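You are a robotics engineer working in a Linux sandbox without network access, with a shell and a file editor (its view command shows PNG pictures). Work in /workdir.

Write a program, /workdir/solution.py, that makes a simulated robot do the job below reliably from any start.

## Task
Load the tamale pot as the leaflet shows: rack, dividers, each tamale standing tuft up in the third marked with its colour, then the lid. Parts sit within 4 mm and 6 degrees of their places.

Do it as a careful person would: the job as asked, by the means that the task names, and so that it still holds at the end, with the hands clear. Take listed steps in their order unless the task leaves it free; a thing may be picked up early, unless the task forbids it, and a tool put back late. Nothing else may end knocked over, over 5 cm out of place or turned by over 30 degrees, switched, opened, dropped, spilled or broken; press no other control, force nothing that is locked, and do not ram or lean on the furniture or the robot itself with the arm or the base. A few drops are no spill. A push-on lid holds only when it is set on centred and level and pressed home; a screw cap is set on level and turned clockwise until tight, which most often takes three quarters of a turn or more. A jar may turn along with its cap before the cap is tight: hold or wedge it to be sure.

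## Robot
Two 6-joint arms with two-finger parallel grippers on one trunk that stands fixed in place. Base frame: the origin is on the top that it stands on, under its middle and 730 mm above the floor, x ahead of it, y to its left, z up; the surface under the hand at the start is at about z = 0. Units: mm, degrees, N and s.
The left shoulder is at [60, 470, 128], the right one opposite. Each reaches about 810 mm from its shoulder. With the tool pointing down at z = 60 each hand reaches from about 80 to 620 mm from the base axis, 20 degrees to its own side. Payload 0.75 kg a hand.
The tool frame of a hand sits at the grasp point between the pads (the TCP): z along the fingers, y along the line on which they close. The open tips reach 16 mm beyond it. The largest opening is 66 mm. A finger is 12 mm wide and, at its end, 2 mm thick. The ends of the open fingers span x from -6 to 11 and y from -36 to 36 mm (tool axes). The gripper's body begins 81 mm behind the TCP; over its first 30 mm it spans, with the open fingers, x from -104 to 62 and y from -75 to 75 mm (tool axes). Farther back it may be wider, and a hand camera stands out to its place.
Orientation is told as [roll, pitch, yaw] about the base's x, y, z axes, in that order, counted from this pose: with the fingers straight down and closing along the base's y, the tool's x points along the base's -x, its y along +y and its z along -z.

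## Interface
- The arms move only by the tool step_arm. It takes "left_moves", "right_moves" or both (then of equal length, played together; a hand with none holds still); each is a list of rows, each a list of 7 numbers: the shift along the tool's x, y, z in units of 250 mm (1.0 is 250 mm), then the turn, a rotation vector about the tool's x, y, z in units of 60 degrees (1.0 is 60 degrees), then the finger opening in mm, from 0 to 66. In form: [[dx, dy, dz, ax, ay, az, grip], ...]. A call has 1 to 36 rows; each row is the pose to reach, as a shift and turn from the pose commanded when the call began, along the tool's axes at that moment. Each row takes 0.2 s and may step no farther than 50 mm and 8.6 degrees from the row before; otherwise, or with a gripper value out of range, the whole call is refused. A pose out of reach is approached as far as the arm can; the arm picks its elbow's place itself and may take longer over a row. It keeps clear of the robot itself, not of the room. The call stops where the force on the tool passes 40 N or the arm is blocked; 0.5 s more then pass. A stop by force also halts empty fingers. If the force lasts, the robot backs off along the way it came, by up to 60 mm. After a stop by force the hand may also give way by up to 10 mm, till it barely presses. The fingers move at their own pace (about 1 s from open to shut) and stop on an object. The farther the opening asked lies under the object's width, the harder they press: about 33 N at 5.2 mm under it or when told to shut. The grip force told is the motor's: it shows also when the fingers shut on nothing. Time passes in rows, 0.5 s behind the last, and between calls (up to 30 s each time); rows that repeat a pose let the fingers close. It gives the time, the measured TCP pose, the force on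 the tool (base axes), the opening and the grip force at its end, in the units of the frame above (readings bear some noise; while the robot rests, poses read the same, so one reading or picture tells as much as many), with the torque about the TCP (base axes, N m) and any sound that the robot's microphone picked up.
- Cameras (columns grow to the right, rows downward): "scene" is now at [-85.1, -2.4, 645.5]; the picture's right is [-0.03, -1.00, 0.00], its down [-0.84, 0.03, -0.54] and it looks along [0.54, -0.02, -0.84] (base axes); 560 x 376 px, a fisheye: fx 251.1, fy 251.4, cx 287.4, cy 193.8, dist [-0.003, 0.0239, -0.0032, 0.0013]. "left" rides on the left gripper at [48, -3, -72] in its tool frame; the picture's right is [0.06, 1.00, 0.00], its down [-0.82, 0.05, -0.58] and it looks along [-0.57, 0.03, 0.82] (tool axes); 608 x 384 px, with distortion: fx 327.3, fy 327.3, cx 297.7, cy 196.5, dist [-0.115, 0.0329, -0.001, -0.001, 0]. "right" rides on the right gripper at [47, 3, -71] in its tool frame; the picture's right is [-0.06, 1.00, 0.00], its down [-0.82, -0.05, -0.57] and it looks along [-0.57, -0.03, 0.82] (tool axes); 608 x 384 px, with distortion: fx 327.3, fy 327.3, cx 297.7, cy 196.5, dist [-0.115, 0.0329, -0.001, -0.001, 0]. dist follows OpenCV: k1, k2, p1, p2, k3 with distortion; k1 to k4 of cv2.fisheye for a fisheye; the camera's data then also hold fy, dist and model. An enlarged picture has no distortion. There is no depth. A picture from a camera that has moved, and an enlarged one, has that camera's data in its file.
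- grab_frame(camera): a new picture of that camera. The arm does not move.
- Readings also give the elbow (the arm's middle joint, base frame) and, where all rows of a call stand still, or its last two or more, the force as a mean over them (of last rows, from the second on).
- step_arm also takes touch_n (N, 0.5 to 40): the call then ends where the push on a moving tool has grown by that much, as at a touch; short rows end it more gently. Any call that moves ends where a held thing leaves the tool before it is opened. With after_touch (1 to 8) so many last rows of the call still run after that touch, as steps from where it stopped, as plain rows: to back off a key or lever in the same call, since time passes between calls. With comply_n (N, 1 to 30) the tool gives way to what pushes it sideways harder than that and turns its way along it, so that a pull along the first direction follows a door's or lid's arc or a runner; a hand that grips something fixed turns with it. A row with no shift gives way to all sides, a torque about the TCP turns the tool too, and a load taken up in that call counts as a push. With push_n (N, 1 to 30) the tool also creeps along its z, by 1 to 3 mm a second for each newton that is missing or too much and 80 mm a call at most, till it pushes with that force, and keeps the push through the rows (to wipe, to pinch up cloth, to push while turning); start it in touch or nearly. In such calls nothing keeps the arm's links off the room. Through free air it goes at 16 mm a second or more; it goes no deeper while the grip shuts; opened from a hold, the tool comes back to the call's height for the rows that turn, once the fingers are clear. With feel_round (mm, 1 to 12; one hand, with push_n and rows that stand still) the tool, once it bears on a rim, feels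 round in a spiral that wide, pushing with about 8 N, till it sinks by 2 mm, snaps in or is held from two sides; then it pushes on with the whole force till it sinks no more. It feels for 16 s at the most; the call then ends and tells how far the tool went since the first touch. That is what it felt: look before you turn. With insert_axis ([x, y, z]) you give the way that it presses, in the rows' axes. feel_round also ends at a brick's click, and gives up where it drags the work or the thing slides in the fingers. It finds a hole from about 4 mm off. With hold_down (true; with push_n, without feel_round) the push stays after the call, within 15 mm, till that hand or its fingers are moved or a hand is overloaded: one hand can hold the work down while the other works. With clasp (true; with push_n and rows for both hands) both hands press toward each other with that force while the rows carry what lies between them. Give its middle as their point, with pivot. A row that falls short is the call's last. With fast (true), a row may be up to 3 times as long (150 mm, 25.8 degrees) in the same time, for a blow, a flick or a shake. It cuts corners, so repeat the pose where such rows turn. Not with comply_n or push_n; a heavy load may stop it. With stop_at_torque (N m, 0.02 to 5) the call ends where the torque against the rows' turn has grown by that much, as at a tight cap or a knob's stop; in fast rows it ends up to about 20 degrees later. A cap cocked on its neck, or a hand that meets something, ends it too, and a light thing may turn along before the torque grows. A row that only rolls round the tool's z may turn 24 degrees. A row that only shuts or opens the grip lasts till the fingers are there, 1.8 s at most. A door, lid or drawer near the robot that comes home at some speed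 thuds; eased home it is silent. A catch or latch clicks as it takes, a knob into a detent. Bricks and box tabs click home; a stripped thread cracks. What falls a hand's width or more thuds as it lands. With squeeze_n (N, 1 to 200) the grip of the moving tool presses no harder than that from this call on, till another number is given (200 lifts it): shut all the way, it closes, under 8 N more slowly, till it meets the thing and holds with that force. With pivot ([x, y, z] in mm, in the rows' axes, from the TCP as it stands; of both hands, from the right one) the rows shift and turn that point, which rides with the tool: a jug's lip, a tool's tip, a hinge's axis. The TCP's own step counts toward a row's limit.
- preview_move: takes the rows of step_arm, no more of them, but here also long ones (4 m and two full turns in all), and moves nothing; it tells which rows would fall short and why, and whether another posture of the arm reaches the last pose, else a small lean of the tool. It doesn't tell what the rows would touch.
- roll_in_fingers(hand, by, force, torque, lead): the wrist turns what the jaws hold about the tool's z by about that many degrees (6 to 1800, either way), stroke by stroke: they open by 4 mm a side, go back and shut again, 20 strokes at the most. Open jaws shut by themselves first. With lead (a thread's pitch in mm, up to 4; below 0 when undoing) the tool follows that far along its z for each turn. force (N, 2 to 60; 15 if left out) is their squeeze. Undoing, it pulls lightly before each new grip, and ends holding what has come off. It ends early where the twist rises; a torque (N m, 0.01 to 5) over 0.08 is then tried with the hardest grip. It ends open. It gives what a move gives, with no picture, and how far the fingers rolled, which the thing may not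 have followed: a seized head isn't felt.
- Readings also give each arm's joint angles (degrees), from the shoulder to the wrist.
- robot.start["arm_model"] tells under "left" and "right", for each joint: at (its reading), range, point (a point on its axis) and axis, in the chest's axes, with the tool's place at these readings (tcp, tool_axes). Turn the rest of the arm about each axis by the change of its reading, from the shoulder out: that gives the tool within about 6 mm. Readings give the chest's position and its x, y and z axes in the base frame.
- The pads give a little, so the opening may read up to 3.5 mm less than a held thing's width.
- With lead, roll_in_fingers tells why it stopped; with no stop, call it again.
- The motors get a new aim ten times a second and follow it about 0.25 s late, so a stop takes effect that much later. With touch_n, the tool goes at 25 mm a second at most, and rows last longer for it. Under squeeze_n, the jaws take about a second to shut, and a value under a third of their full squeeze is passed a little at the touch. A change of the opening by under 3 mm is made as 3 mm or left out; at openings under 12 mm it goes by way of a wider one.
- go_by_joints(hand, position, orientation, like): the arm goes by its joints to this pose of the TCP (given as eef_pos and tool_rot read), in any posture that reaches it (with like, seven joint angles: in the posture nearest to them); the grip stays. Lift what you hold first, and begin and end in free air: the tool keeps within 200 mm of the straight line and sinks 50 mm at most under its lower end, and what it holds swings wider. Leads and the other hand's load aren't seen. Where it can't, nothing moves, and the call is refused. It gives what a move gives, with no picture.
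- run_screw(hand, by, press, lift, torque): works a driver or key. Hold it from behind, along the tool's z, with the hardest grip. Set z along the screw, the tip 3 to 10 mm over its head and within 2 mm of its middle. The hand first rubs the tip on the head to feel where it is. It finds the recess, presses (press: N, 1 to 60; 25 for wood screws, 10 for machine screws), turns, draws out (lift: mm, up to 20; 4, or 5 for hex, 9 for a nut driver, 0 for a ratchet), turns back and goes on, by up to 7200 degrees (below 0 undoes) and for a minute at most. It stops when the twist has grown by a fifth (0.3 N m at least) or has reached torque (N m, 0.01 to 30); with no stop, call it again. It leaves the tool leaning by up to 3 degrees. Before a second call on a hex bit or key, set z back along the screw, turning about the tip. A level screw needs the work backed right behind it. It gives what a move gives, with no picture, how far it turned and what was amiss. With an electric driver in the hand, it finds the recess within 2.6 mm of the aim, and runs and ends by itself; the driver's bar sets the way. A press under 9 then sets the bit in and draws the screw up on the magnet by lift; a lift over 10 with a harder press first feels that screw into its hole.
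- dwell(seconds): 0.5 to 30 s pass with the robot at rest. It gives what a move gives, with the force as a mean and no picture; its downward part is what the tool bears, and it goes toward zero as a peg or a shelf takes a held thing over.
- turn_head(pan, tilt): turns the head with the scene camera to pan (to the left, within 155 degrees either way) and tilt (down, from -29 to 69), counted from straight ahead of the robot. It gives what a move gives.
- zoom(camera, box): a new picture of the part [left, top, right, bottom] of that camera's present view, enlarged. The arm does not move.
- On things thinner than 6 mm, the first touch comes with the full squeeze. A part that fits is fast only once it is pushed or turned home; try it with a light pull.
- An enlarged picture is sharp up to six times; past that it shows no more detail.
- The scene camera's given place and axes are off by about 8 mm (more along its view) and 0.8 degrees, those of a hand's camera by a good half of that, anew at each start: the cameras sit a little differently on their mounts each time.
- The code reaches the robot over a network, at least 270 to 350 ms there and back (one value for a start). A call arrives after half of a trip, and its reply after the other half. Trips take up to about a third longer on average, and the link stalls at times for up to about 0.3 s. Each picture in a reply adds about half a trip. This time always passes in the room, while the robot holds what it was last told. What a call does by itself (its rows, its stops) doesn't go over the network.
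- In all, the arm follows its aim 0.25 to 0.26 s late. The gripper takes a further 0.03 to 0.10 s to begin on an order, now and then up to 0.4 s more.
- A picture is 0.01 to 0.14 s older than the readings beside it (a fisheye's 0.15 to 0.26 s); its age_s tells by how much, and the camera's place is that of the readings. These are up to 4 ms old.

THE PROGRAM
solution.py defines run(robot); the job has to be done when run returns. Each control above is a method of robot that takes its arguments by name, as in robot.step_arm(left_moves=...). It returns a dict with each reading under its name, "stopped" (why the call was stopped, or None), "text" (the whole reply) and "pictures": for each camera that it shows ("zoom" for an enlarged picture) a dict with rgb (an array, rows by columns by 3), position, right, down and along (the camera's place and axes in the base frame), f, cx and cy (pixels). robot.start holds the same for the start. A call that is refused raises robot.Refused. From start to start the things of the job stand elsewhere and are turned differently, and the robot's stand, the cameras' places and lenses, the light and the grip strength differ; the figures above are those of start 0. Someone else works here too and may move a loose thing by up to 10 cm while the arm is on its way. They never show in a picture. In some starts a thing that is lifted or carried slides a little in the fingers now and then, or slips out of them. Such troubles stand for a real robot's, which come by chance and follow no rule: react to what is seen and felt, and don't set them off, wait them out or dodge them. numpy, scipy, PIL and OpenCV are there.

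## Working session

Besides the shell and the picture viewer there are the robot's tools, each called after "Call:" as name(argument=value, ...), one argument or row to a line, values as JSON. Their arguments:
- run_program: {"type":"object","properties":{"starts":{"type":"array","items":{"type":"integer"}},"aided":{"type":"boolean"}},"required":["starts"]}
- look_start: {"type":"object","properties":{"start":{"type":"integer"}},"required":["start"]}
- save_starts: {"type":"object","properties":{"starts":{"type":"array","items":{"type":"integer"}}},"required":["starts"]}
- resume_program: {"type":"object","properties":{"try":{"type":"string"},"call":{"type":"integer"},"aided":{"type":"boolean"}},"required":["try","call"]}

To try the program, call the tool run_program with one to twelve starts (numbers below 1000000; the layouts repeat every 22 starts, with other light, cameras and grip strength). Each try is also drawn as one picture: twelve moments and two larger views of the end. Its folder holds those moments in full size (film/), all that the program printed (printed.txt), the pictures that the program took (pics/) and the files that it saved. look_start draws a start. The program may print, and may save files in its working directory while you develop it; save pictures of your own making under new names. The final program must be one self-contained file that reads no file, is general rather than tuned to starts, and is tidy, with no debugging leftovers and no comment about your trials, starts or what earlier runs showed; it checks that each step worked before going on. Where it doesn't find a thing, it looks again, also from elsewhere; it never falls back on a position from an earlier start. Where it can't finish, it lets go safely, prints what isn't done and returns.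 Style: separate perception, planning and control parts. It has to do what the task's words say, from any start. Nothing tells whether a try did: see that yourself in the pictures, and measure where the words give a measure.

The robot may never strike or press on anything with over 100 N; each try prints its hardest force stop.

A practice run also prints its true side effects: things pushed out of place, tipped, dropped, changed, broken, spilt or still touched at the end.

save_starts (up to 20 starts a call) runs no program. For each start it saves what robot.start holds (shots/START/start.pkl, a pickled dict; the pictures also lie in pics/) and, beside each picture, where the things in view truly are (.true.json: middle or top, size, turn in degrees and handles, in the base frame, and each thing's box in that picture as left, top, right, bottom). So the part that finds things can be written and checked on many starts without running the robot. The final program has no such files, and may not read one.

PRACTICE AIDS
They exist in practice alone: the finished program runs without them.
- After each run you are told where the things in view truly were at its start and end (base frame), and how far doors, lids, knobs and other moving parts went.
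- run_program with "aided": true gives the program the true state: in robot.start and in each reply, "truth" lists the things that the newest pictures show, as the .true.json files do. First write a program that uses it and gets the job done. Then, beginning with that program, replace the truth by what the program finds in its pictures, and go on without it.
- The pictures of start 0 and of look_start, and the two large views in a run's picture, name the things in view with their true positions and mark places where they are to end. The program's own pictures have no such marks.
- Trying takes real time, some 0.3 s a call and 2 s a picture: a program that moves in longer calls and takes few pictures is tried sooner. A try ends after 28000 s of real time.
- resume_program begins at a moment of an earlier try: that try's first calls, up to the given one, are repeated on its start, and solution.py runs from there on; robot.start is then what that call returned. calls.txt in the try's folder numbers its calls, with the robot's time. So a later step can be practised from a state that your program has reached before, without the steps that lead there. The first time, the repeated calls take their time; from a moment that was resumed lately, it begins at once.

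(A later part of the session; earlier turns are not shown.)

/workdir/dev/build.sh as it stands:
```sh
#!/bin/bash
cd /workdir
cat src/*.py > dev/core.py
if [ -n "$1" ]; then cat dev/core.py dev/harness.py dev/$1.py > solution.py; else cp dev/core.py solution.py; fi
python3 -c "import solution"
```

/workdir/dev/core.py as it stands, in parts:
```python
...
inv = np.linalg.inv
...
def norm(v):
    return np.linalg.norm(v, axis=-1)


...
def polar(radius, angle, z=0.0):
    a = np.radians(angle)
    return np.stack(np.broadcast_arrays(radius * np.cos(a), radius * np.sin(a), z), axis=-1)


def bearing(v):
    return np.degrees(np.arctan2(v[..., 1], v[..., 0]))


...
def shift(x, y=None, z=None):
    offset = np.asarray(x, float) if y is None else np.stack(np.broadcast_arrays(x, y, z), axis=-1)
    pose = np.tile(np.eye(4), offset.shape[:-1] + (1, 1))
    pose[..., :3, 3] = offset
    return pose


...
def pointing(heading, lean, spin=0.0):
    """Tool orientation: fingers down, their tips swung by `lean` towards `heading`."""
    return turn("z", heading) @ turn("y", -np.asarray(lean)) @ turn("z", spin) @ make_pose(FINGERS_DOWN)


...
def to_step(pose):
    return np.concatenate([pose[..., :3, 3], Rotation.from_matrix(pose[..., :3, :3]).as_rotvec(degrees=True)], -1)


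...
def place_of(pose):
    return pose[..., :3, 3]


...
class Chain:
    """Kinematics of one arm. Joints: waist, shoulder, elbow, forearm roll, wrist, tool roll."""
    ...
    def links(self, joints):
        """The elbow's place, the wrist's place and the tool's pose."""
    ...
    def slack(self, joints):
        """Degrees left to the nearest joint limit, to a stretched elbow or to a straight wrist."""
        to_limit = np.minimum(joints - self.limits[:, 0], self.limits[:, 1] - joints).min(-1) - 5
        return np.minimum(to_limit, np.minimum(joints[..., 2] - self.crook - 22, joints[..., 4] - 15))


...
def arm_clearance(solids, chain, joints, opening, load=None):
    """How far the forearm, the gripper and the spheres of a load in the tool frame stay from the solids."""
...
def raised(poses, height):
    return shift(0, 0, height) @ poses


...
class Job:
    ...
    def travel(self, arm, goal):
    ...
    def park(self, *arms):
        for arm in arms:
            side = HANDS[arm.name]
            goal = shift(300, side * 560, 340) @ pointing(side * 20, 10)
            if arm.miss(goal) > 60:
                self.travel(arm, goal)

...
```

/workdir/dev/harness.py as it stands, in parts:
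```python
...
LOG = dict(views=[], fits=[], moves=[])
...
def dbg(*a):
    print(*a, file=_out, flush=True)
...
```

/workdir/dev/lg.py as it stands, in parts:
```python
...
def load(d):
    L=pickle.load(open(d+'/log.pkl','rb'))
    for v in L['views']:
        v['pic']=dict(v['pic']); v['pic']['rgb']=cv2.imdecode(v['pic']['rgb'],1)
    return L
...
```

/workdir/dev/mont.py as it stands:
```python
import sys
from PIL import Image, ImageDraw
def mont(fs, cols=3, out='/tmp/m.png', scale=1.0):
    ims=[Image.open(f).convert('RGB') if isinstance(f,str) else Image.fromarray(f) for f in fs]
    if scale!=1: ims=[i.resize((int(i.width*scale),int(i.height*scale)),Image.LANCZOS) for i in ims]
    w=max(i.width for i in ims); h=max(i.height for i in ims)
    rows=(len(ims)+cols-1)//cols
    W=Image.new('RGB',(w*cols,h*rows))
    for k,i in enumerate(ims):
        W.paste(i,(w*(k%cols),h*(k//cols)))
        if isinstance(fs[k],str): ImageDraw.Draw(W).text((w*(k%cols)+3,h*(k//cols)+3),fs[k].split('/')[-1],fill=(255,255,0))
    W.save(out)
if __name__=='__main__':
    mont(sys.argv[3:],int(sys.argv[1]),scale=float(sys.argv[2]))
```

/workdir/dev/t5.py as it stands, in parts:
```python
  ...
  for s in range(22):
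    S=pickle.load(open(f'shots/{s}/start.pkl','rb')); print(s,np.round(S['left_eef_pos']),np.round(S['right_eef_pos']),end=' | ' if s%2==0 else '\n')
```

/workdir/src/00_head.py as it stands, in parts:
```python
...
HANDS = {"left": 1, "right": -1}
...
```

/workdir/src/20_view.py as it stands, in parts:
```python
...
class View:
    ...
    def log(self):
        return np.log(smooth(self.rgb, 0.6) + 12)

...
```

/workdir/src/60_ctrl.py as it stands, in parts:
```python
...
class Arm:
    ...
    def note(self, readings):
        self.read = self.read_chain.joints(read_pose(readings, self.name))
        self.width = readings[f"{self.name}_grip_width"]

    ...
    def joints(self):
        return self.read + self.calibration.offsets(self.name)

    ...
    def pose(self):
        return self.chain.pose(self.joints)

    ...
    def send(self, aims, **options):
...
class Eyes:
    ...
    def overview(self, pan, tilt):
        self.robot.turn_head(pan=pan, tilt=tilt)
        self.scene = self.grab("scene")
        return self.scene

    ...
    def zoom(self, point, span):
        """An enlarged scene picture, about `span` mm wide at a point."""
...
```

```bash
cd /workdir && sed -n '/TAKE divider/,$p' runs/012_start5/debug.txt | cut -c1-170 | sed -n '1,12p;36,62p'; echo; grep -A22 -m1 "TAKE pink tamale.*\[5[0-9][0-9]" runs/012_start1/debug.txt | cut -c1-170 | head -5;  grep -B16 -m1 "stuck" runs/012_start1/debug.txt | cut -c1-170; grep "TAKE\|!!" runs/012_start1/debug.txt | cut -c1-150; grep -m1 "survey rack" runs/012_start[47]/debug.txt; head -c 600 runs/012_start1/calls.txt
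```

```text
#84 141s TAKE divider right cost 4.3 lean 40 [ 445. -244.    9.] -> [380.  -4.  38.]
#85 146s     travel left [300. 560. 340.] miss [-4.   0.   7.6] w 56.4
#86 149s     travel right [ 407. -239.  155.] miss [-1.4  2.   2.1] w 26.0
#87 149s   fit5 take divider 21 1.00 d [0.5 1.3 1.  1.  0.  0.1] true [ 447. -240.   58.] err [-1.3  1.   1. ] tilt 0.9/2 dyaw -0.0
#88 151s     straight z 124 miss [-1.6  0.2  0.5] [0.  0.2 0.1] w 26.0 F [-4.4 -3.4 -0.1]
#89 151s   fit6 take divider 21 0.95 d [ 0.2  0.1  0.4 -0.1  0.   0.1] true [ 447. -240.   58.] err [-1.1  1.2  1.4] tilt 1.0/2 dyaw 0.1
#90 153s     straight z 103 miss [-1.   1.4 -0.2] [ 0.1  0.2 -0.1] w 26.0 F [-3.9 -3.3  0.7]
#91 155s   grip 0 {'squeeze_n': 30} width 0.8 force 32.4
#92 156s     straight z 139 miss [-1.3  0.3 -3.3] [-0.3  0.1  0.3] w 0.8 F [ 0.7 -0.7 -4.2]
#95 162s     travel right [360.  43. 258.] miss [ 0.8  1.8 -6.8] w 0.8
#97 162s   fit7 measure_load divider 57 0.75 d [ 0.8  1.3 -1.2  0.1 -0.3 -0.1] true [356.  42. 207.] err [-0.9 -0.7  0.1] tilt 0.7/1 dyaw -0.4
#99 167s     travel right [386.  -5. 260.] miss [ 2.  -1.2  1.7] w 0.8
#123 201s   fit11 measure_load divider 55 0.72 d [ 5.9  0.8  1.3  0.1 -1.5 -0. ] true [308.  42. 214.] err [-0.6 -0.8 -0.6] tilt 1.1/1 dyaw -0.1
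#124 203s     straight z 252 miss [ 2.3  0.4 -9.7] [-0.7  0.2 -0.2] w 0.8 F [ 8.9 12.6  3.9]
#125 204s     straight z 252 miss [-0.7 -0.  -2.9] [-0.4  0.4  0.1] w 0.8 F [-0.1 -0.1 -3.9]
#126 205s     straight z 252 miss [1.3 0.8 3.8] [ 0.3 -0.5 -0.2] w 0.8 F [6.2 9.  2.3]
#127 206s     straight z 252 miss [-0.5 -0.  -0.8] [-0.   0.2  0.2] w 0.8 F [ 8.1 11.9  3.8]
#128 208s     straight z 217 miss [-1.4  1.1 -0.6] [-0.2  0.2 -0.2] w 0.8 F [ 9.1 11.2  2.9]
#129 208s     straight z 217 miss [-1.5  0.9 -0.2] [-0.2  0.1 -0.2] w 0.8 F [ 4.2  5.6 -0.4]
#130 210s     straight z 217 miss [-1.5  0.2 -0.1] [-0.2  0.2 -0. ] w 0.8 F [ 0.7  1.3 -2.2]
#131 210s     straight z 217 miss [ 0.7 -0.6  0.4] [ 0.  -0.1 -0. ] w 0.8 F [ 4.3  6.1 -0.3]
#132 212s     straight z 194 miss [ 0.4 -0.2  2.6] [ 0.2 -0.1  0.5] w 0.8 F [6.8 8.2 1.7]
#133 213s     straight z 194 miss [ 0.6 -0.4  0.5] [ 0.   0.1 -0.2] w 0.8 F [3.1 6.4 0.3]
#134 216s     straight z 128 miss [0.4 0.2 2.3] [ 0.4  0.1 -0. ] w 0.8 F [2.6 2.2 7.7]
#135 217s   grip 10 {} width 9.6 force 0.0
#136 219s     straight z 150 miss [2.5 1.1 5. ] [ 0.7 -0.5 -0.1] w 9.6 F [ 2.4  3.9 -2.3]
#137 220s     straight z 190 miss [ 1.2 -1.8  3.7] [-0.  -0.1 -0.1] w 25.7 F [ 0.3  1.4 -2.9]
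#138 220s   fit12 put divider 19 0.95 d [0.  0.4 0.1 0.4 0.1 0.1] true [309.  39.  88.] err [-0.9 -0.5 -1.4] tilt 0.4/0 dyaw 0.1
#138 220s TAKE divider right cost 7.0 lean 10 [ 374. -149.    9.] -> [310. -44.  38.]
#139 224s     travel right [ 399. -147.  172.] miss [ 0.9  2.4 -0.2] w 25.7
#140 224s   fit13 take divider 6 0.21 d [-0.1  2.5 -0.   0.2  0.  -0.3] true [ 447. -170.   58.] err [-73.4  20.6  -0. ] tilt 1.2/2 dyaw -0.6
#140 224s !! the divider is not where it was
#141 231s     travel right [ 300. -560.  340.] miss [-5.2  3.5  1.8] w 25.7
#141 231s survey begins
#155 231s survey lid [463 362  10]; divider [390   1   9]; pink tamale [ 327 -337    9]; pink tamale [ 199 -224    9]; pink tamale [ 217 -292    9]; red tamale [ 501 -361
#155 231s TAKE divider left cost 8.2 lean 40 [391.  -1.   9.] -> [310. -44.  38.]
#157 250s     travel left [352.  -7. 155.] miss [-1.2 -0.7 -2.6] w 26.3
#158 250s   fit14 take divider 16 0.73 d [0.  0.4 0.  0.  0.  0.9] true [379.  -2.  88.] err [ 10.6   1.1 -30. ] tilt 2.4/0 dyaw 1.0
#159 252s     straight z 123 miss [0.3 1.1 1. ] [0.1 0.1 0.1] w 26.3 F [-2.   8.7 -0.2]

#383 634s     travel right [ 199. -524.   73.] miss [ 3.1 -3.7  1.5] w 62.9
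#384 634s   fit53 take green tamale 89 0.97 d [ 4.5 -1.4 -2.7  0.3  1.   0. ] true [ 202. -473.   19.] err [-2.4  3.3 -4. ] tilt 91.0/90
   [call 385: right hand out of reach, approached as far as the arm can: row 3 (row 3: the arm would meet the robot's body; short by 7.0 mm and 0.0 degrees)]
#385 636s     straight z 38 miss [  6.5 -28.2  25.5] [-2.1 -1.  -0.3] w 62.2 F [ 5.5 -8.   7. ]
#386 636s   fit54 take green tamale 89 0.97 d [ 0.  -0.5 -0.2 -0.   0.5  0. ] true [ 202. -473.   19.] err [-2.9  3.6 -4. ] tilt 91.6/90
   [call 387: right hand out of reach, approached as far as the arm can: row 7 (row 7: the arm would meet the robot's body; short by 6.0 mm and 0.0 degrees)]
#387 639s     straight z 19 miss [  9.5 -46.7  40.6] [-2.9 -1.4 -0.4] w 62.2 F [ 5.  -7.6  7.2]
#388 641s     straight z 19 miss [  9.6 -45.5  41.5] [-3.2 -1.2 -0.5] w 62.2 F [ 5.4 -8.6  7.2]
#389 644s     straight z 19 miss [  8.9 -47.   41.7] [-3.2 -1.3 -0.3] w 62.2 F [ 5.2 -7.5  7.3]
#390 646s     straight z 19 miss [  9.6 -46.8  40.2] [-3.1 -1.5 -0.4] w 62.2 F [ 5.9 -8.7  6.4]
#391 649s     straight z 19 miss [  9.2 -46.5  41.5] [-2.9 -1.2 -0.2] w 62.4 F [ 5.4 -6.   6.7]
#392 654s   grip 0 {'squeeze_n': 6} width 0.0 force 7.4
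#393 657s     straight z 94 miss [  7.7 -27.3  41.4] [-2.7 -1.2  5.2] w 0.0 F [-0.6 -0.3 -4. ]
#394 663s     travel right [ 429. -483.   89.] miss [  3.9 -36.5  45.5] w 0.0
#396 663s   fit55 measure_load green tamale 17 0.14 d [ 3.6  2.3  2.3 -2.3 -3.1 -0. ] true [ 202. -473.   19.] err [232.6 -35.6 118.5] tilt 3.6/90
#397 668s     straight z 67 miss [  3.2 -35.5  45.9] [-2.3 -0.8  0.5] w 0.0 F [-0.2 -0.4  1.6]
#397 668s !! the green tamale is stuck 20 mm above its place
#58 89s TAKE rack left cost 3.2 lean 20 [247. 209.   9.] -> [330.  -6.  12.]
#96 165s TAKE divider right cost 4.1 lean 35 [ 444. -316.    9.] -> [377.  -6.  38.]
#122 208s TAKE divider right cost 4.1 lean 35 [ 444. -176.    9.] -> [307.  35.  38.]
#146 244s TAKE divider right cost 3.2 lean 5 [ 443. -246.    9.] -> [307. -46.  38.]
#167 277s TAKE pink tamale right cost 5.9 lean 35 [ 254. -339.    9.] -> [278.  35.  38.]
#192 314s TAKE pink tamale left cost 5.9 lean 35 [  61. -189.    0.] -> [278. -47.  38.]
#222 364s TAKE pink tamale right cost 4.7 lean 90 [ 544. -344.   19.] -> [ 470. -430.   20.]
#240 396s TAKE pink tamale right cost 4.3 lean 45 [ 470. -430.   20.] -> [ 470. -480.    0.]
#256 426s TAKE pink tamale right cost 4.1 lean 15 [ 470. -480.    0.] -> [291.  -6.  38.]
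#279 463s TAKE red tamale left cost 5.9 lean 35 [482.  77.   8.] -> [392.  19.  38.]
#302 502s TAKE red tamale right cost 8.4 lean 35 [ 269. -183.    8.] -> [321.  60.  38.]
#335 552s TAKE red tamale right cost 5.6 lean 25 [ 437. -380.    9.] -> [350.  28.  38.]
#357 587s TAKE green tamale right cost 7.7 lean 5 [191.  51.   9.] -> [321. -71.  38.]
#382 627s TAKE green tamale right cost 8.1 lean 45 [ 199. -426.   20.] -> [ 430. -480.    0.]
#397 668s !! the green tamale is stuck 20 mm above its place
#413 677s TAKE green tamale right cost 8.1 lean 45 [ 199. -426.   19.] -> [ 430. -480.    0.]
#428 729s !! the green tamale is stuck 20 mm above its place
#444 738s TAKE green tamale right cost 8.2 lean 45 [ 199. -426.   19.] -> [ 430. -480.    0.]
#459 790s !! the green tamale is stuck 20 mm above its place
#475 800s TAKE green tamale right cost 8.2 lean 45 [ 199. -426.   19.] -> [ 430. -480.    0.]
#490 852s !! the green tamale is stuck 20 mm above its place
#506 861s TAKE green tamale right cost 8.2 lean 45 [ 199. -426.   19.] -> [ 430. -480.    0.]
#521 914s !! the green tamale is stuck 20 mm above its place
#521 914s !! Not done: the green tamale is stuck 20 mm above its place
runs/012_start4/debug.txt:#58 90s survey rack [203 293   7]; lid [418 289  10]; divider [ 446 -311    9]; divider [ 446 -242    9]; divider [ 446 -171    9]; pink tamale [ 314 -288    9]; pink tamale [ 162 -285    9]; pink tamale [ 133 -191   19] lies; red tamale [127  35   0]; red tamale [ 342 -172    9]; red tamale [ 347 -366    9]; green tamale [ 266 -218    9]; green tamale [ 202 -377    9]; green tamale [ 205 -118    9]
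runs/012_start7/debug.txt:#58 89s survey rack [249 213   9]; lid [489 358  11]; divider [ 445 -311    9]; divider [ 445 -242    9]; divider [ 445 -172    9]; pink tamale [ 317 -292    9]; pink tamale [132  73  20] lies; pink tamale [ 66 -77   0]; red tamale [ 350 -195    9]; red tamale [ 443 -374    8]; red tamale [ 264 -416   20] lies; green tamale [ 117 -307    0]; green tamale [ 118 -202    0]; green tamale [ 189 -120    9]
1 0.9 s go_by_joints
2 3.0 s step_arm
3 4.0 s go_by_joints
4 6.1 s step_arm
5 7.6 s turn_head
6 7.9 s grab_frame
7 9.0 s zoom
8 13.6 s step_arm
9 14.0 s grab_frame
10 17.6 s step_arm
11 17.9 s grab_frame
12 22.9 s step_arm
13 23.2 s grab_frame
14 26.9 s step_arm
15 27.1 s grab_frame
16 30.0 s step_arm
17 30.3 s grab_frame
18 32.5 s step_arm
19 32.9 s grab_frame
20 37.0 s step_arm
21 37.4 s grab_frame
22 44.3 s step_arm
23 44.7 s grab_frame
24 49.0 s step_arm
25 53.0 s step_arm
26 53.4 s grab_frame
27 57.0 s step_arm
28 57.4 s grab_frame
29 62.4 s step_arm
30 62.8 s grab_frame
31 66.5 s step_ar
```

```bash
cd /workdir && cat > dev/e6.py <<'E'
def work(robot):
    job=Job(robot); job.park(*job.arms.values())
    seed=int(abs(robot.start['left_eef_pos'][0])*10); rng=np.random.default_rng(seed)
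    hand='left' if seed%2 else 'right'; a=job.arms[hand]; ch=a.read_chain; sg=HANDS[hand]
    job.eyes.overview(0,50); job.eyes.zoom([610,-150,195],130); job.eyes.zoom([610,-150,195],90)
    LOG['hand']=hand; LOG['prev']=[]; LOG['probe']=[]
    q0=ch.joints(a.aim); n=0
    while n<500:
        r=rng.uniform(90,330); az=rng.uniform(-30,150)*-sg; p=ch.shoulder*[1,1,0]+polar(r,az,rng.uniform(15,130))
        if rng.random()<0.25: p=np.array([rng.uniform(-30,150),rng.uniform(-160,160),rng.uniform(15,130)])
        M=shift(p)@pointing(rng.uniform(0,360),rng.uniform(0,55),rng.choice([0,180])); q=ch.joints(M)
        if ch.slack(q)<0 or arm_clearance(job.world.fixed,ch,q[None],60)[0]<-5: continue
        n+=1
        pre=ch.joints(raised(M,120))
        way=ch.pose(np.concatenate([np.linspace(q0,pre,9)[1:],np.linspace(pre,q,9)[1:]]))
        rows=[[*s,66] for s in (to_step(inv(a.aim)@way)/np.repeat([250,60],3)).tolist()]
        try: t=robot._r.preview_move(**{hand+'_moves':rows})['text']
        except robot.Refused as e: t='refused '+str(e)
        LOG['prev'].append((q,pre,t))
        if n<6: dbg(t)
    def raw(q,rows):
        now=ch.joints(a.aim); a.send(ch.pose(np.linspace(now,q,rows+1)[1:])); LOG['probe'].append((q.copy(),a.read.copy(),rows))
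    k=0
    while k<22:
        r=rng.uniform(200,620); az=rng.uniform(0,75)*-sg; p=ch.shoulder*[1,1,0]+polar(r,az,rng.uniform(190,300))
        if p[0]>440: continue
        M=shift(p)@pointing(az+rng.uniform(-70,70),rng.uniform(0,40)); q=ch.joints(M)
        if ch.slack(q)<4: continue
        k+=1
        try: job.travel(a,M)
        except Trouble: continue
        s=rng.choice([-1,1],6)
        raw(q+1.5*s,2); raw(q+2.5*s,2); robot.dwell(seconds=1); a.note(robot.last); LOG['probe'].append((q+2.5*s,a.read.copy(),0))
        raw(q+2.7*s,1); raw(q+2.4*s,1); raw(q+1.0*s,2); raw(q,2); raw(q-0.2*s,1)
E
dev/build.sh e6
```

```text
(no output)
```

Call:
run_program(
  starts=[0,1,2,4,5],
  aided=true,
)

```text
start 0: the program ran to its end; ended at 479 s after 706 calls; force stops 0; side effects: none; picture: runs/013_start0/film.png
truly, at the start (base frame, mm): steaming rack middle [200.0, 234.0, 61.0], turned -173.0 degrees; divider middle [447.0, -170.0, 58.0], turned 0.0 degrees; divider middle [447.0, -240.0, 58.0], turned 0.0 degrees; divider middle [447.0, -310.0, 58.0], turned 0.0 degrees; green tamale middle [313.0, -466.0, 19.0], turned -179.0 degrees; green tamale middle [76.0, -336.0, 20.0], turned 90.0 degrees; green tamale middle [309.0, -312.0, 59.0], turned -20.0 degrees; red tamale middle [122.0, -119.0, 50.0], turned -177.0 degrees; red tamale middle [477.0, -85.0, 59.0], turned 92.0 degrees; red tamale middle [474.0, -378.0, 59.0], turned 99.0 degrees; pink tamale middle [61.0, -251.0, 50.0], turned 36.0 degrees; pink tamale middle [263.0, -248.0, 59.0], turned -169.0 degrees; pink tamale middle [342.0, -242.0, 59.0], turned -74.0 degrees; tamale pot lid middle [485.0, 336.0, 31.0], turned 13.0 degrees; milk fudge middle [230.0, 701.0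, 9.0], turned 176.0 degrees
truly, at the end (base frame, mm): steaming rack middle [200.0, 234.0, 61.0], turned -173.0 degrees; divider middle [447.0, -170.0, 58.0], turned 0.0 degrees; divider middle [447.0, -240.0, 58.0], turned 0.0 degrees; divider middle [447.0, -310.0, 58.0], turned 0.0 degrees; green tamale middle [313.0, -466.0, 19.0], turned -179.0 degrees; green tamale middle [76.0, -336.0, 20.0], turned 90.0 degrees; green tamale middle [309.0, -312.0, 59.0], turned -20.0 degrees; red tamale middle [122.0, -119.0, 50.0], turned -177.0 degrees; red tamale middle [477.0, -85.0, 59.0], turned 92.0 degrees; pink tamale middle [61.0, -251.0, 50.0], turned 36.0 degrees; pink tamale middle [263.0, -248.0, 59.0], turned -169.0 degrees; pink tamale middle [342.0, -242.0, 59.0], turned -74.0 degrees; tamale pot lid middle [485.0, 336.0, 31.0], turned 13.0 degrees; tamale pot middle [332.0, -2.0, 80.0], turned -90.0 degrees; steamer board middle [337.0, -2.0, 14.0], turned -90.0 degrees; milk fudge middle [230.0, 701.0, 9.0], turned 176.0 degrees

start 1: the program ran to its end; ended at 474 s after 706 calls; force stops 0; side effects: none; picture: runs/013_start1/film.png
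truly, at the start (base frame, mm): steaming rack middle [249.0, 213.0, 63.0], turned -90.0 degrees; divider middle [447.0, -170.0, 58.0], turned 0.0 degrees; divider middle [447.0, -240.0, 58.0], turned 0.0 degrees; divider middle [447.0, -310.0, 58.0], turned 0.0 degrees; green tamale middle [193.0, 55.0, 59.0], turned 25.0 degrees; green tamale middle [85.0, -97.0, 20.0], turned -89.0 degrees; green tamale middle [202.0, -473.0, 19.0], turned 0.0 degrees; red tamale middle [271.0, -179.0, 59.0], turned -20.0 degrees; red tamale middle [484.0, 81.0, 59.0], turned -4.0 degrees; red tamale middle [440.0, -376.0, 59.0], turned -53.0 degrees; pink tamale middle [64.0, -185.0, 50.0], turned -97.0 degrees; pink tamale middle [257.0, -335.0, 59.0], turned 145.0 degrees; pink tamale middle [599.0, -337.0, 19.0], turned 94.0 degrees; tamale pot lid middle [420.0, 290.0, 31.0], turned -90.0 degrees; milk fudge middle [230.0, 701.0, 9.0], turned 176.0 degrees
truly, at the end (base frame, mm): steaming rack middle [249.0, 213.0, 63.0], turned -90.0 degrees; divider middle [447.0, -170.0, 58.0], turned 0.0 degrees; divider middle [447.0, -240.0, 58.0], turned 0.0 degrees; divider middle [447.0, -310.0, 58.0], turned 0.0 degrees; green tamale middle [193.0, 55.0, 59.0], turned 25.0 degrees; green tamale middle [85.0, -97.0, 20.0], turned -89.0 degrees; green tamale middle [202.0, -473.0, 19.0], turned 0.0 degrees; red tamale middle [271.0, -179.0, 59.0], turned -20.0 degrees; red tamale middle [484.0, 81.0, 59.0], turned -4.0 degrees; red tamale middle [440.0, -376.0, 59.0], turned -53.0 degrees; pink tamale middle [64.0, -185.0, 50.0], turned -97.0 degrees; pink tamale middle [257.0, -335.0, 59.0], turned 145.0 degrees; pink tamale middle [599.0, -337.0, 19.0], turned 94.0 degrees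; tamale pot lid middle [420.0, 290.0, 31.0], turned -90.0 degrees; milk fudge middle [230.0, 701.0, 9.0], turned 176.0 degrees

start 2: the program ran to its end; ended at 470 s after 706 calls; force stops 0; side effects: none; picture: runs/013_start2/film.png
truly, at the start (base frame, mm): steaming rack middle [249.0, 213.0, 63.0], turned -90.0 degrees; divider middle [447.0, -170.0, 58.0], turned 0.0 degrees; divider middle [447.0, -240.0, 58.0], turned 0.0 degrees; divider middle [447.0, -310.0, 58.0], turned 0.0 degrees; green tamale middle [265.0, -270.0, 59.0], turned -34.0 degrees; green tamale middle [304.0, -388.0, 59.0], turned -150.0 degrees; green tamale middle [-2.0, -226.0, 50.0], turned -42.0 degrees; red tamale middle [168.0, -236.0, 59.0], turned 78.0 degrees; red tamale middle [365.0, -178.0, 59.0], turned 155.0 degrees; red tamale middle [425.0, -412.0, 50.0], turned 128.0 degrees; pink tamale middle [62.0, -107.0, 50.0], turned -156.0 degrees; pink tamale middle [102.0, 15.0, 50.0], turned 172.0 degrees; pink tamale middle [342.0, -242.0, 59.0], turned -74.0 degrees; tamale pot lid middle [420.0, 290.0, 31.0], turned -90.0 degrees; milk fudge middle [230.0, 701.0, 9.0], turned 176.0 degrees; coconut bar middle [90.0, 691.0, 9.0], turned -175.0 degrees
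truly, at the end (base frame, mm): steaming rack middle [249.0, 213.0, 63.0], turned -90.0 degrees; divider middle [447.0, -170.0, 58.0], turned 0.0 degrees; divider middle [447.0, -240.0, 58.0], turned 0.0 degrees; divider middle [447.0, -310.0, 58.0], turned 0.0 degrees; green tamale middle [265.0, -270.0, 59.0], turned -34.0 degrees; green tamale middle [304.0, -388.0, 59.0], turned -150.0 degrees; green tamale middle [-2.0, -226.0, 50.0], turned -42.0 degrees; red tamale middle [168.0, -236.0, 59.0], turned 78.0 degrees; red tamale middle [365.0, -178.0, 59.0], turned 155.0 degrees; red tamale middle [425.0, -412.0, 50.0], turned 128.0 degrees; pink tamale middle [62.0, -107.0, 50.0], turned -156.0 degrees; pink tamale middle [102.0, 15.0, 50.0], turned 172.0 degrees; pink tamale middle [342.0, -242.0, 59.0], turned -74.0 degrees; tamale pot lid middle [420.0, 290.0, 31.0], turned -90.0 degrees; tamale pot middle [332.0, -2.0, 80.0], turned -90.0 degrees; milk fudge middle [230.0, 701.0, 9.0], turned 176.0 degrees

start 4: the program ran to its end; ended at 496 s after 706 calls; force stops 0; side effects: none; picture: runs/013_start4/film.png
truly, at the start (base frame, mm): steaming rack middle [198.0, 292.0, 61.0], turned -78.0 degrees; divider middle [447.0, -170.0, 58.0], turned 0.0 degrees; divider middle [447.0, -240.0, 58.0], turned 0.0 degrees; divider middle [447.0, -310.0, 58.0], turned 0.0 degrees; green tamale middle [205.0, -118.0, 59.0], turned -3.0 degrees; green tamale middle [202.0, -378.0, 59.0], turned 140.0 degrees; green tamale middle [266.0, -218.0, 59.0], turned 35.0 degrees; red tamale middle [127.0, 35.0, 50.0], turned -12.0 degrees; red tamale middle [342.0, -172.0, 59.0], turned 98.0 degrees; red tamale middle [347.0, -366.0,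 59.0], turned -30.0 degrees; pink tamale middle [163.0, -286.0, 59.0], turned -88.0 degrees; pink tamale middle [84.0, -191.0, 19.0], turned -92.0 degrees; pink tamale middle [315.0, -288.0, 59.0], turned -34.0 degrees; tamale pot lid middle [420.0, 290.0, 31.0], turned -90.0 degrees; milk fudge middle [230.0, 701.0, 9.0], turned 176.0 degrees; tamale pot middle [332.0, -2.0, 80.0], turned -90.0 degrees
truly, at the end (base frame, mm): steaming rack middle [198.0, 292.0, 61.0], turned -78.0 degrees; divider middle [447.0, -170.0, 58.0], turned 0.0 degrees; divider middle [447.0, -240.0, 58.0], turned 0.0 degrees; divider middle [447.0, -310.0, 58.0], turned 0.0 degrees; green tamale middle [205.0, -118.0, 59.0], turned -3.0 degrees; green tamale middle [202.0, -378.0, 59.0], turned 140.0 degrees; green tamale middle [266.0, -218.0, 59.0], turned 35.0 degrees; red tamale middle [127.0, 35.0, 50.0], turned -12.0 degrees; red tamale middle [342.0, -172.0, 59.0], turned 98.0 degrees; red tamale middle [347.0, -366.0, 59.0], turned -30.0 degrees; pink tamale middle [163.0, -286.0, 59.0], turned -88.0 degrees; pink tamale middle [84.0, -191.0, 19.0], turned -92.0 degrees; pink tamale middle [315.0, -288.0, 59.0], turned -34.0 degrees; tamale pot lid middle [420.0, 290.0, 31.0], turned -90.0 degrees; milk fudge middle [230.0, 701.0, 9.0], turned 176.0 degrees; coconut bar middle [90.0, 691.0, 9.0], turned -175.0 degrees

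start 5: the program ran to its end; ended at 455 s after 706 calls; force stops 0; side effects: none; picture: runs/013_start5/film.png
truly, at the start (base frame, mm): steaming rack middle [181.0, 281.0, 61.0], turned 154.0 degrees; divider middle [447.0, -170.0, 58.0], turned 0.0 degrees; divider middle [447.0, -240.0, 58.0], turned 0.0 degrees; divider middle [447.0, -310.0, 58.0], turned 0.0 degrees; green tamale middle [116.0, -7.0, 50.0], turned -61.0 degrees; green tamale middle [15.0, -159.0, 50.0], turned 105.0 degrees; green tamale middle [230.0, -467.0, 19.0], turned -179.0 degrees; red tamale middle [67.0, -75.0, 50.0], turned 99.0 degrees; red tamale middle [342.0, -172.0, 59.0], turned 98.0 degrees; red tamale middle [502.0, -361.0, 59.0], turned 34.0 degrees; pink tamale middle [218.0, -292.0, 59.0], turned 119.0 degrees; pink tamale middle [200.0, -224.0, 59.0], turned -121.0 degrees; pink tamale middle [329.0, -337.0, 59.0], turned -87.0 degrees; tamale pot lid middle [465.0, 363.0, 31.0], turned -28.0 degrees; milk fudge middle [230.0, 701.0, 9.0], turned 176.0 degrees; coconut bar middle [90.0, 691.0, 9.0], turned -175.0 degrees
truly, at the end (base frame, mm): steaming rack middle [181.0, 281.0, 61.0], turned 154.0 degrees; divider middle [447.0, -170.0, 58.0], turned 0.0 degrees; divider middle [447.0, -240.0, 58.0], turned 0.0 degrees; divider middle [447.0, -310.0, 58.0], turned 0.0 degrees; green tamale middle [116.0, -7.0, 50.0], turned -61.0 degrees; green tamale middle [15.0, -159.0, 50.0], turned 105.0 degrees; green tamale middle [230.0, -467.0, 19.0], turned -179.0 degrees; red tamale middle [67.0, -75.0, 50.0], turned 99.0 degrees; red tamale middle [342.0, -172.0, 59.0], turned 98.0 degrees; red tamale middle [502.0, -361.0, 59.0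], turned 34.0 degrees; pink tamale middle [218.0, -292.0, 59.0], turned 119.0 degrees; pink tamale middle [200.0, -224.0, 59.0], turned -121.0 degrees; pink tamale middle [329.0, -337.0, 59.0], turned -87.0 degrees; tamale pot lid middle [465.0, 363.0, 31.0], turned -28.0 degrees; tamale pot middle [332.0, -2.0, 80.0], turned -90.0 degrees; steamer board middle [337.0, -2.0, 14.0], turned -90.0 degrees
```

```bash
cd /workdir/dev && export OMP_NUM_THREADS=1 && head -8 ../runs/013_start0/debug.txt | cut -c1-400; cat > t21.py <<'E'
from lg import *
np.set_printoptions(precision=3)
for d in sorted(glob.glob('../runs/013_*')):
    L=pickle.load(open(d+'/log.pkl','rb')); s=L['start']; h=L['hand']; ch=Chain(s['arm_model'][h],np.array(s['chest position']))
    A=np.array([p[0] for p in L['probe']]).reshape(-1,8,6); R=np.array([p[1] for p in L['probe']]).reshape(-1,8,6)
    sg=np.sign(A[:,1]-A[:,0]); lead=A-R
    fr=(lead[:,1]-lead[:,6])*sg/2; mid=(lead[:,1]+lead[:,6])/2
    print(d[-7:],h,len(A)); print(' friction',fr.mean(0),'sd',fr.std(0)); print(' mid',mid.mean(0),'sd',mid.std(0))
    print(' by step (lead-mid)*sg: j2',((lead-mid[:,None])*sg[:,None]).mean(0)[:,1],' j3',((lead-mid[:,None])*sg[:,None]).mean(0)[:,2])
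    print(' repeat sd',(lead[:,0]-lead[:,1]).std(0),(lead[:,5]-lead[:,6]).std(0))
    e,w,t=ch.links(R[:,1]); a=polar(1.0,bearing(w-ch.shoulder)); re,rw,rt=[((x-ch.shoulder)*a).sum(-1)/300 for x in (e,w,place_of(t))]
    for j,F in ((1,[re,rw-re,rt-rw]),(2,[rw-re,rt-rw]),(4,[rt-rw])):
        X=np.column_stack([np.ones(len(A))]+F)
        for nm,y in (('mid',mid[:,j]),('fr',fr[:,j])):
            c=np.linalg.lstsq(X,y,rcond=None)[0]; print('   j',j+1,nm,c,'res %.3f'%(y-X@c).std(),end=' |')
        print()
E
python3 t21.py; python3 mont.py 3 0.9 ../runs/013_start[012]/pics/*zoom.png
```

```text
#2 3s     travel left [300. 560. 340.] miss [ 0.9 -2.1  1.9] w 66.0
#4 6s     travel right [ 300. -560.  340.] miss [1.4 0.8 1.8] w 66.0
every row is in reach
every row is in reach
every row is in reach
every row is in reach
every row is in reach
#9 185s     travel right [ 198. -198.  193.] miss [0.9 0.7 0.9] w 66.0
_start0 right 22
 friction [0.191 0.594 0.481 0.173 0.198 0.161] sd [0.089 0.18  0.18  0.102 0.182 0.113]
 mid [ 0.062 -0.715 -0.389  0.005 -0.121  0.041] sd [0.113 0.279 0.159 0.156 0.177 0.131]
 by step (lead-mid)*sg: j2 [ 0.513  0.594  0.547  0.53   0.202 -0.611 -0.594 -0.535]  j3 [ 0.454  0.481  0.411  0.346  0.    -0.517 -0.481 -0.433]
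 repeat sd [0.21  0.25  0.214 0.191 0.23  0.245] [0.161 0.196 0.323 0.181 0.285 0.245]
   j 2 mid [-5.58  -0.793  4.988 -0.06 ] res 0.117 |   j 2 fr [-2.833  0.536  3.416 -0.185] res 0.091 |
   j 3 mid [ 5.535 -5.928 -0.388] res 0.145 |   j 3 fr [ 7.678 -7.273  0.213] res 0.158 |
   j 5 mid [-0.042 -0.77 ] res 0.155 |   j 5 fr [ 0.252 -0.53 ] res 0.172 |
_start1 left 22
 friction [0.141 0.512 0.394 0.27  0.238 0.181] sd [0.116 0.156 0.135 0.113 0.082 0.164]
 mid [-0.001 -0.651 -0.503  0.016  0.007  0.033] sd [0.14  0.237 0.123 0.15  0.116 0.121]
 by step (lead-mid)*sg: j2 [ 0.514  0.512  0.45   0.514  0.169 -0.584 -0.512 -0.536]  j3 [ 0.37   0.394  0.319  0.307 -0.014 -0.36  -0.394 -0.357]
 repeat sd [0.237 0.191 0.203 0.298 0.213 0.344] [0.171 0.189 0.288 0.24  0.287 0.244]
   j 2 mid [-1.726 -0.829  1.162 -0.068] res 0.067 |   j 2 fr [ 0.628  0.481 -0.166  0.064] res 0.085 |
   j 3 mid [-3.769  3.334 -0.446] res 0.110 |   j 3 fr [-0.501  0.897  0.023] res 0.135 |
   j 5 mid [-0.009  0.14 ] res 0.115 |   j 5 fr [0.232 0.053] res 0.081 |
_start2 right 22
 friction [0.186 0.5   0.446 0.187 0.278 0.126] sd [0.093 0.212 0.127 0.094 0.148 0.149]
 mid [-0.034 -0.597 -0.419  0.104 -0.101 -0.076] sd [0.089 0.254 0.086 0.152 0.103 0.141]
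 by step (lead-mid)*sg: j2 [ 0.44   0.5    0.432  0.466  0.121 -0.531 -0.5   -0.486]  j3 [ 0.412  0.446  0.375  0.406  0.033 -0.477 -0.446 -0.42 ]
 repeat sd [0.139 0.184 0.207 0.189 0.259 0.245] [0.185 0.128 0.123 0.199 0.144 0.284]
   j 2 mid [-0.557 -0.896 -0.105  0.137] res 0.074 |   j 2 fr [ 2.93   0.737 -2.435  0.1  ] res 0.071 |
   j 3 mid [-1.14   0.774 -0.302] res 0.078 |   j 3 fr [ 0.419  0.082 -0.357] res 0.120 |
   j 5 mid [-0.115  0.089] res 0.102 |   j 5 fr [ 0.293 -0.102] res 0.147 |
_start4 right 22
 friction [0.159 0.558 0.35  0.194 0.255 0.223] sd [0.083 0.199 0.182 0.11  0.131 0.162]
 mid [ 0.011 -0.673 -0.453  0.047 -0.084 -0.057] sd [0.077 0.35  0.185 0.16  0.141 0.114]
 by step (lead-mid)*sg: j2 [ 0.455  0.558  0.497  0.473  0.145 -0.589 -0.558 -0.569]  j3 [ 0.324  0.35   0.263  0.287 -0.049 -0.358 -0.35  -0.262]
 repeat sd [0.118 0.234 0.235 0.197 0.22  0.249] [0.155 0.193 0.275 0.199 0.265 0.233]
   j 2 mid [ 2.353 -1.027 -2.877 -0.713] res 0.107 |   j 2 fr [-0.402  0.484  0.918  0.051] res 0.114 |
   j 3 mid [ 0.895 -1.393  0.283] res 0.182 |   j 3 fr [-7.094  7.421  0.769] res 0.151 |
   j 5 mid [-0.002 -0.709] res 0.121 |   j 5 fr [ 0.339 -0.728] res 0.109 |
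_start5 left 22
 friction [0.133 0.516 0.455 0.167 0.224 0.185] sd [0.097 0.25  0.128 0.083 0.103 0.117]
 mid [ 0.023 -0.563 -0.554  0.047 -0.051 -0.023] sd [0.118 0.352 0.114 0.185 0.112 0.129]
 by step (lead-mid)*sg: j2 [ 0.534  0.516  0.463  0.501  0.157 -0.48  -0.516 -0.478]  j3 [ 0.465  0.455  0.349  0.364 -0.007 -0.447 -0.455 -0.325]
 repeat sd [0.164 0.243 0.223 0.199 0.189 0.191] [0.138 0.151 0.233 0.22  0.187 0.206]
   j 2 mid [ 0.081 -0.943 -0.582 -0.171] res 0.085 |   j 2 fr [ 2.127  0.651 -1.674  0.11 ] res 0.088 |
   j 3 mid [ 0.278 -0.836 -0.038] res 0.113 |   j 3 fr [ 4.488 -4.078  0.008] res 0.118 |
   j 5 mid [-0.002 -0.36 ] res 0.103 |   j 5 fr [0.187 0.269] res 0.098 |
```

View /tmp/m.png

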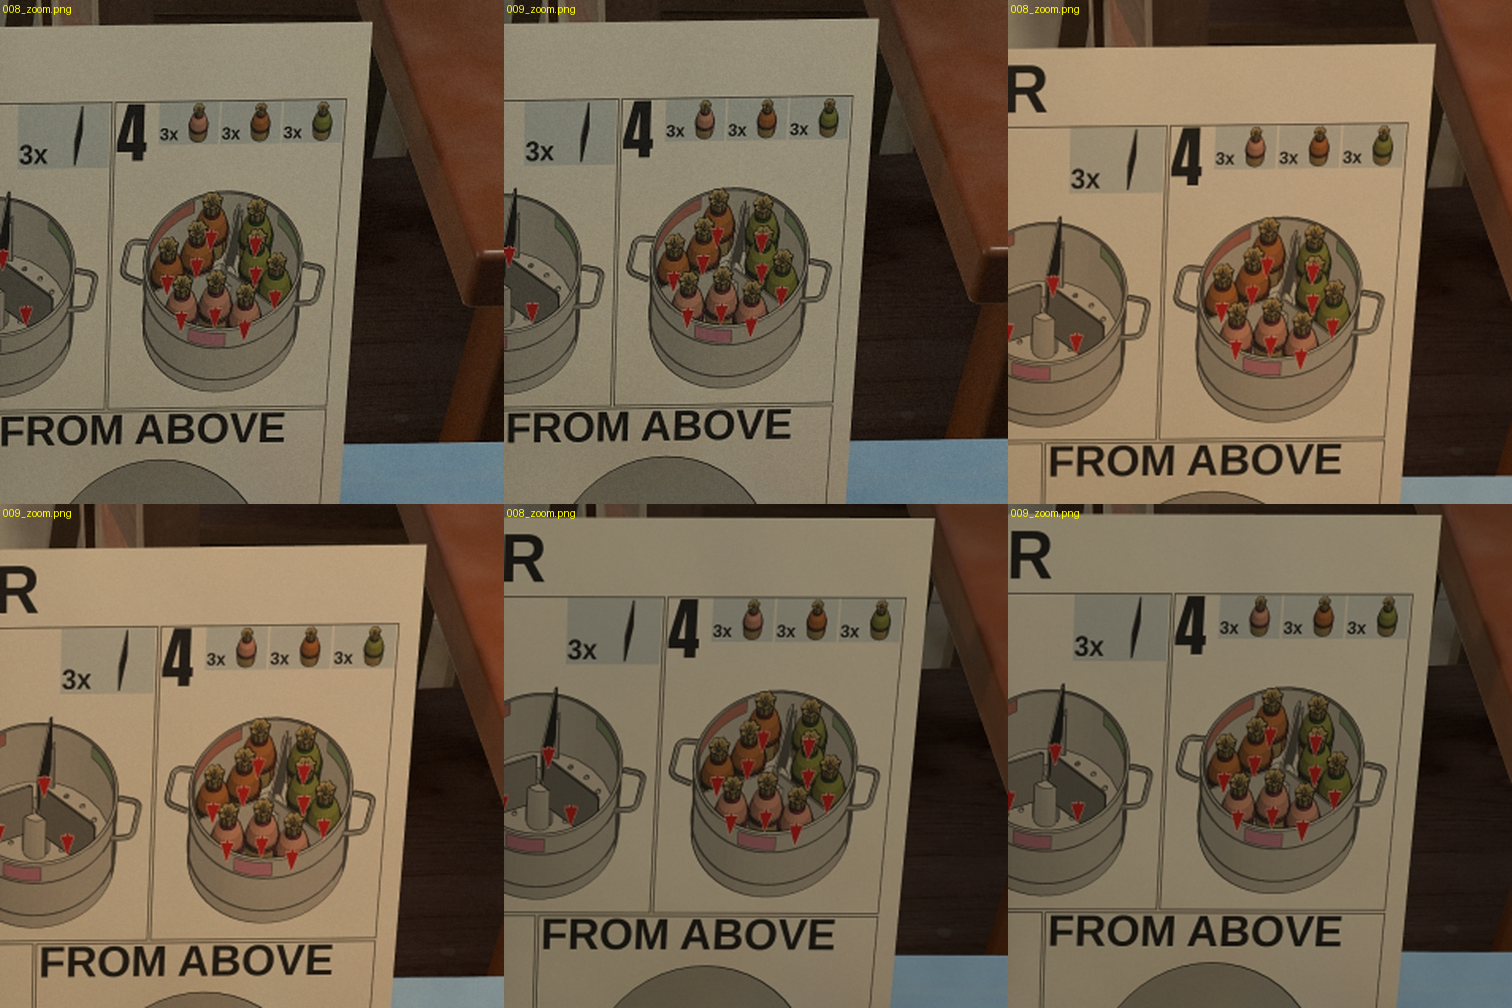

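```bash
cd /workdir/dev && export OMP_NUM_THREADS=1 && cat > t22.py <<'E'
from lg import *
import re, collections
P=np.array([(1222,280),(1254,264),(1269,230),(1313,236),(1313,268),(1335,295),(1301,330),(1271,316),(1237,323)],float)
def res(x,full=False):
    ri,a=x; M=np.concatenate([polar(np.array([64,ri,64]),m+np.array([a,0,-a])) for m in (60,-60,-180)]); M[:,2]=1
    A=np.linalg.lstsq(M,P,rcond=None)[0]
    return (A,(M@A-P)) if full else (M@A-P).ravel()
x=least_squares(res,[38,37]).x; A,r=res(x,True); print(x,r.std(),'px/mm horizontal',norm(A[:2,0]),'rim',162/188)
np.set_printoptions(precision=2)
for d in sorted(glob.glob('../runs/013_*'))[:2]:
    L=pickle.load(open(d+'/log.pkl','rb')); s=L['start']; h=L['hand']; ch=Chain(s['arm_model'][h],np.array(s['chest position']))
    A=np.array([p[0] for p in L['probe']]).reshape(-1,8,6); R=np.array([p[1] for p in L['probe']]).reshape(-1,8,6); lead=A-R; sg=np.sign(A[:,1]-A[:,0])
    for k in (0,1): print(sg[k]); print(lead[k].T)
    D=np.concatenate([lead[:,0]-lead[:,1],lead[:,5]-lead[:,6]]); Q=np.concatenate([R[:,0],R[:,5]])
    C=to_step(inv(ch.pose(Q))@ch.pose(Q+D)); print('cart sd',C.std(0)); print(np.corrcoef(D.T))
    print(collections.Counter(re.sub(r'[\d.]+','N',t)[-90:] for _,_,t in L['prev']).most_common(6))
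E
python3 t22.py
```

```text
[39.07 35.64] 0.8157321713198816 px/mm horizontal 0.8969078123753395 rim 0.8617021276595744
[-1.  1.  1.  1.  1.  1.]
[[-0.32  0.12  0.11  0.03  0.32  0.08  0.32  0.18]
 [-0.17 -0.11 -0.11 -0.22 -0.53 -1.22 -1.32 -1.14]
 [ 0.33  0.27  0.19  0.28 -0.06 -0.76 -0.66 -0.73]
 [ 0.23 -0.14 -0.13 -0.09 -0.31 -0.01 -0.31 -0.07]
 [-0.03  0.21  0.15 -0.08 -0.41 -0.3  -0.37 -0.25]
 [ 0.35  0.49  0.49  0.26  0.04 -0.24 -0.22 -0.14]]
[ 1. -1. -1.  1. -1. -1.]
[[ 0.17  0.28  0.28  0.2  -0.11 -0.2  -0.25 -0.34]
 [-1.16 -1.92 -1.81 -1.69 -1.39 -0.32 -0.72 -0.72]
 [-0.85 -1.09 -1.04 -0.85 -0.51 -0.05  0.57  0.58]
 [ 0.34  0.19  0.12  0.39  0.08 -0.04  0.13  0.15]
 [-0.28 -0.19 -0.09 -0.05 -0.28  0.22 -0.41 -0.34]
 [ 0.08  0.16  0.17 -0.07  0.23 -0.08  0.09 -0.11]]
cart sd [1.27 0.59 1.69 0.21 0.23 0.2 ]
[[ 1.    0.18 -0.11 -0.8   0.07  0.74]
 [ 0.18  1.   -0.46 -0.13  0.55  0.13]
 [-0.11 -0.46  1.    0.17 -0.82 -0.13]
 [-0.8  -0.13  0.17  1.   -0.14 -0.63]
 [ 0.07  0.55 -0.82 -0.14  1.    0.05]
 [ 0.74  0.13 -0.13 -0.63  0.05  1.  ]]
[('every row is in reach', 358), (' shoulder); short by N mm and N degrees; another posture of the arm reaches the last pose)', 76), ("bot's body; short by N mm and N degrees; no clear posture reaches the last pose from here)", 28), (' pose from here; it does with the tool turned by [-N, -N, -N] degrees about the base axes)', 8), (' shoulder); short by N mm and N degrees; no clear posture reaches the last pose from here)', 8), ('st pose from here; it does with the tool turned by [-N, N, N] degrees about the base axes)', 6)]
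[-1.  1.  1.  1.  1.  1.]
[[-0.09 -0.48 -0.33 -0.24  0.07 -0.02  0.13 -0.07]
 [-0.27 -0.   -0.08 -0.29 -0.54 -1.17 -1.31 -1.12]
 [ 0.   -0.07 -0.14 -0.01 -0.38 -0.56 -0.45 -0.66]
 [ 0.03  0.14 -0.02 -0.24 -0.41 -0.41 -0.49 -0.18]
 [ 0.44  0.14  0.08  0.01 -0.27 -0.44 -0.31 -0.41]
 [-0.04  0.04  0.07  0.06 -0.08 -0.33  0.11 -0.11]]
[ 1. -1. -1. -1. -1.  1.]
[[ 0.23  0.51  0.49  0.38 -0.17  0.11 -0.14 -0.05]
 [-0.84 -0.77 -0.7  -0.89 -0.51 -0.   -0.02 -0.1 ]
 [-1.08 -1.16 -1.09 -0.94 -0.67 -0.25  0.08  0.11]
 [-0.06 -0.46 -0.43 -0.25  0.17  0.02  0.45  0.25]
 [-0.16 -0.28 -0.28 -0.36 -0.03  0.25  0.17 -0.03]
 [ 0.25  0.73  0.68  0.15 -0.32 -0.01 -0.47  0.06]]
cart sd [0.87 1.08 0.99 0.21 0.17 0.17]
[[ 1.   -0.18 -0.11 -0.64  0.13  0.7 ]
 [-0.18  1.   -0.62  0.25  0.32 -0.17]
 [-0.11 -0.62  1.    0.07 -0.79 -0.13]
 [-0.64  0.25  0.07  1.   -0.1  -0.81]
 [ 0.13  0.32 -0.79 -0.1   1.    0.04]
 [ 0.7  -0.17 -0.13 -0.81  0.04  1.  ]]
[('every row is in reach', 339), (' shoulder); short by N mm and N degrees; another posture of the arm reaches the last pose)', 92), ("bot's body; short by N mm and N degrees; no clear posture reaches the last pose from here)", 23), ('ast pose from here; it does with the tool turned by [N, N, N] degrees about the base axes)', 14), ('st pose from here; it does with the tool turned by [-N, N, N] degrees about the base axes)', 8), ('st pose from here; it does with the tool turned by [N, N, -N] degrees about the base axes)', 6)]
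```

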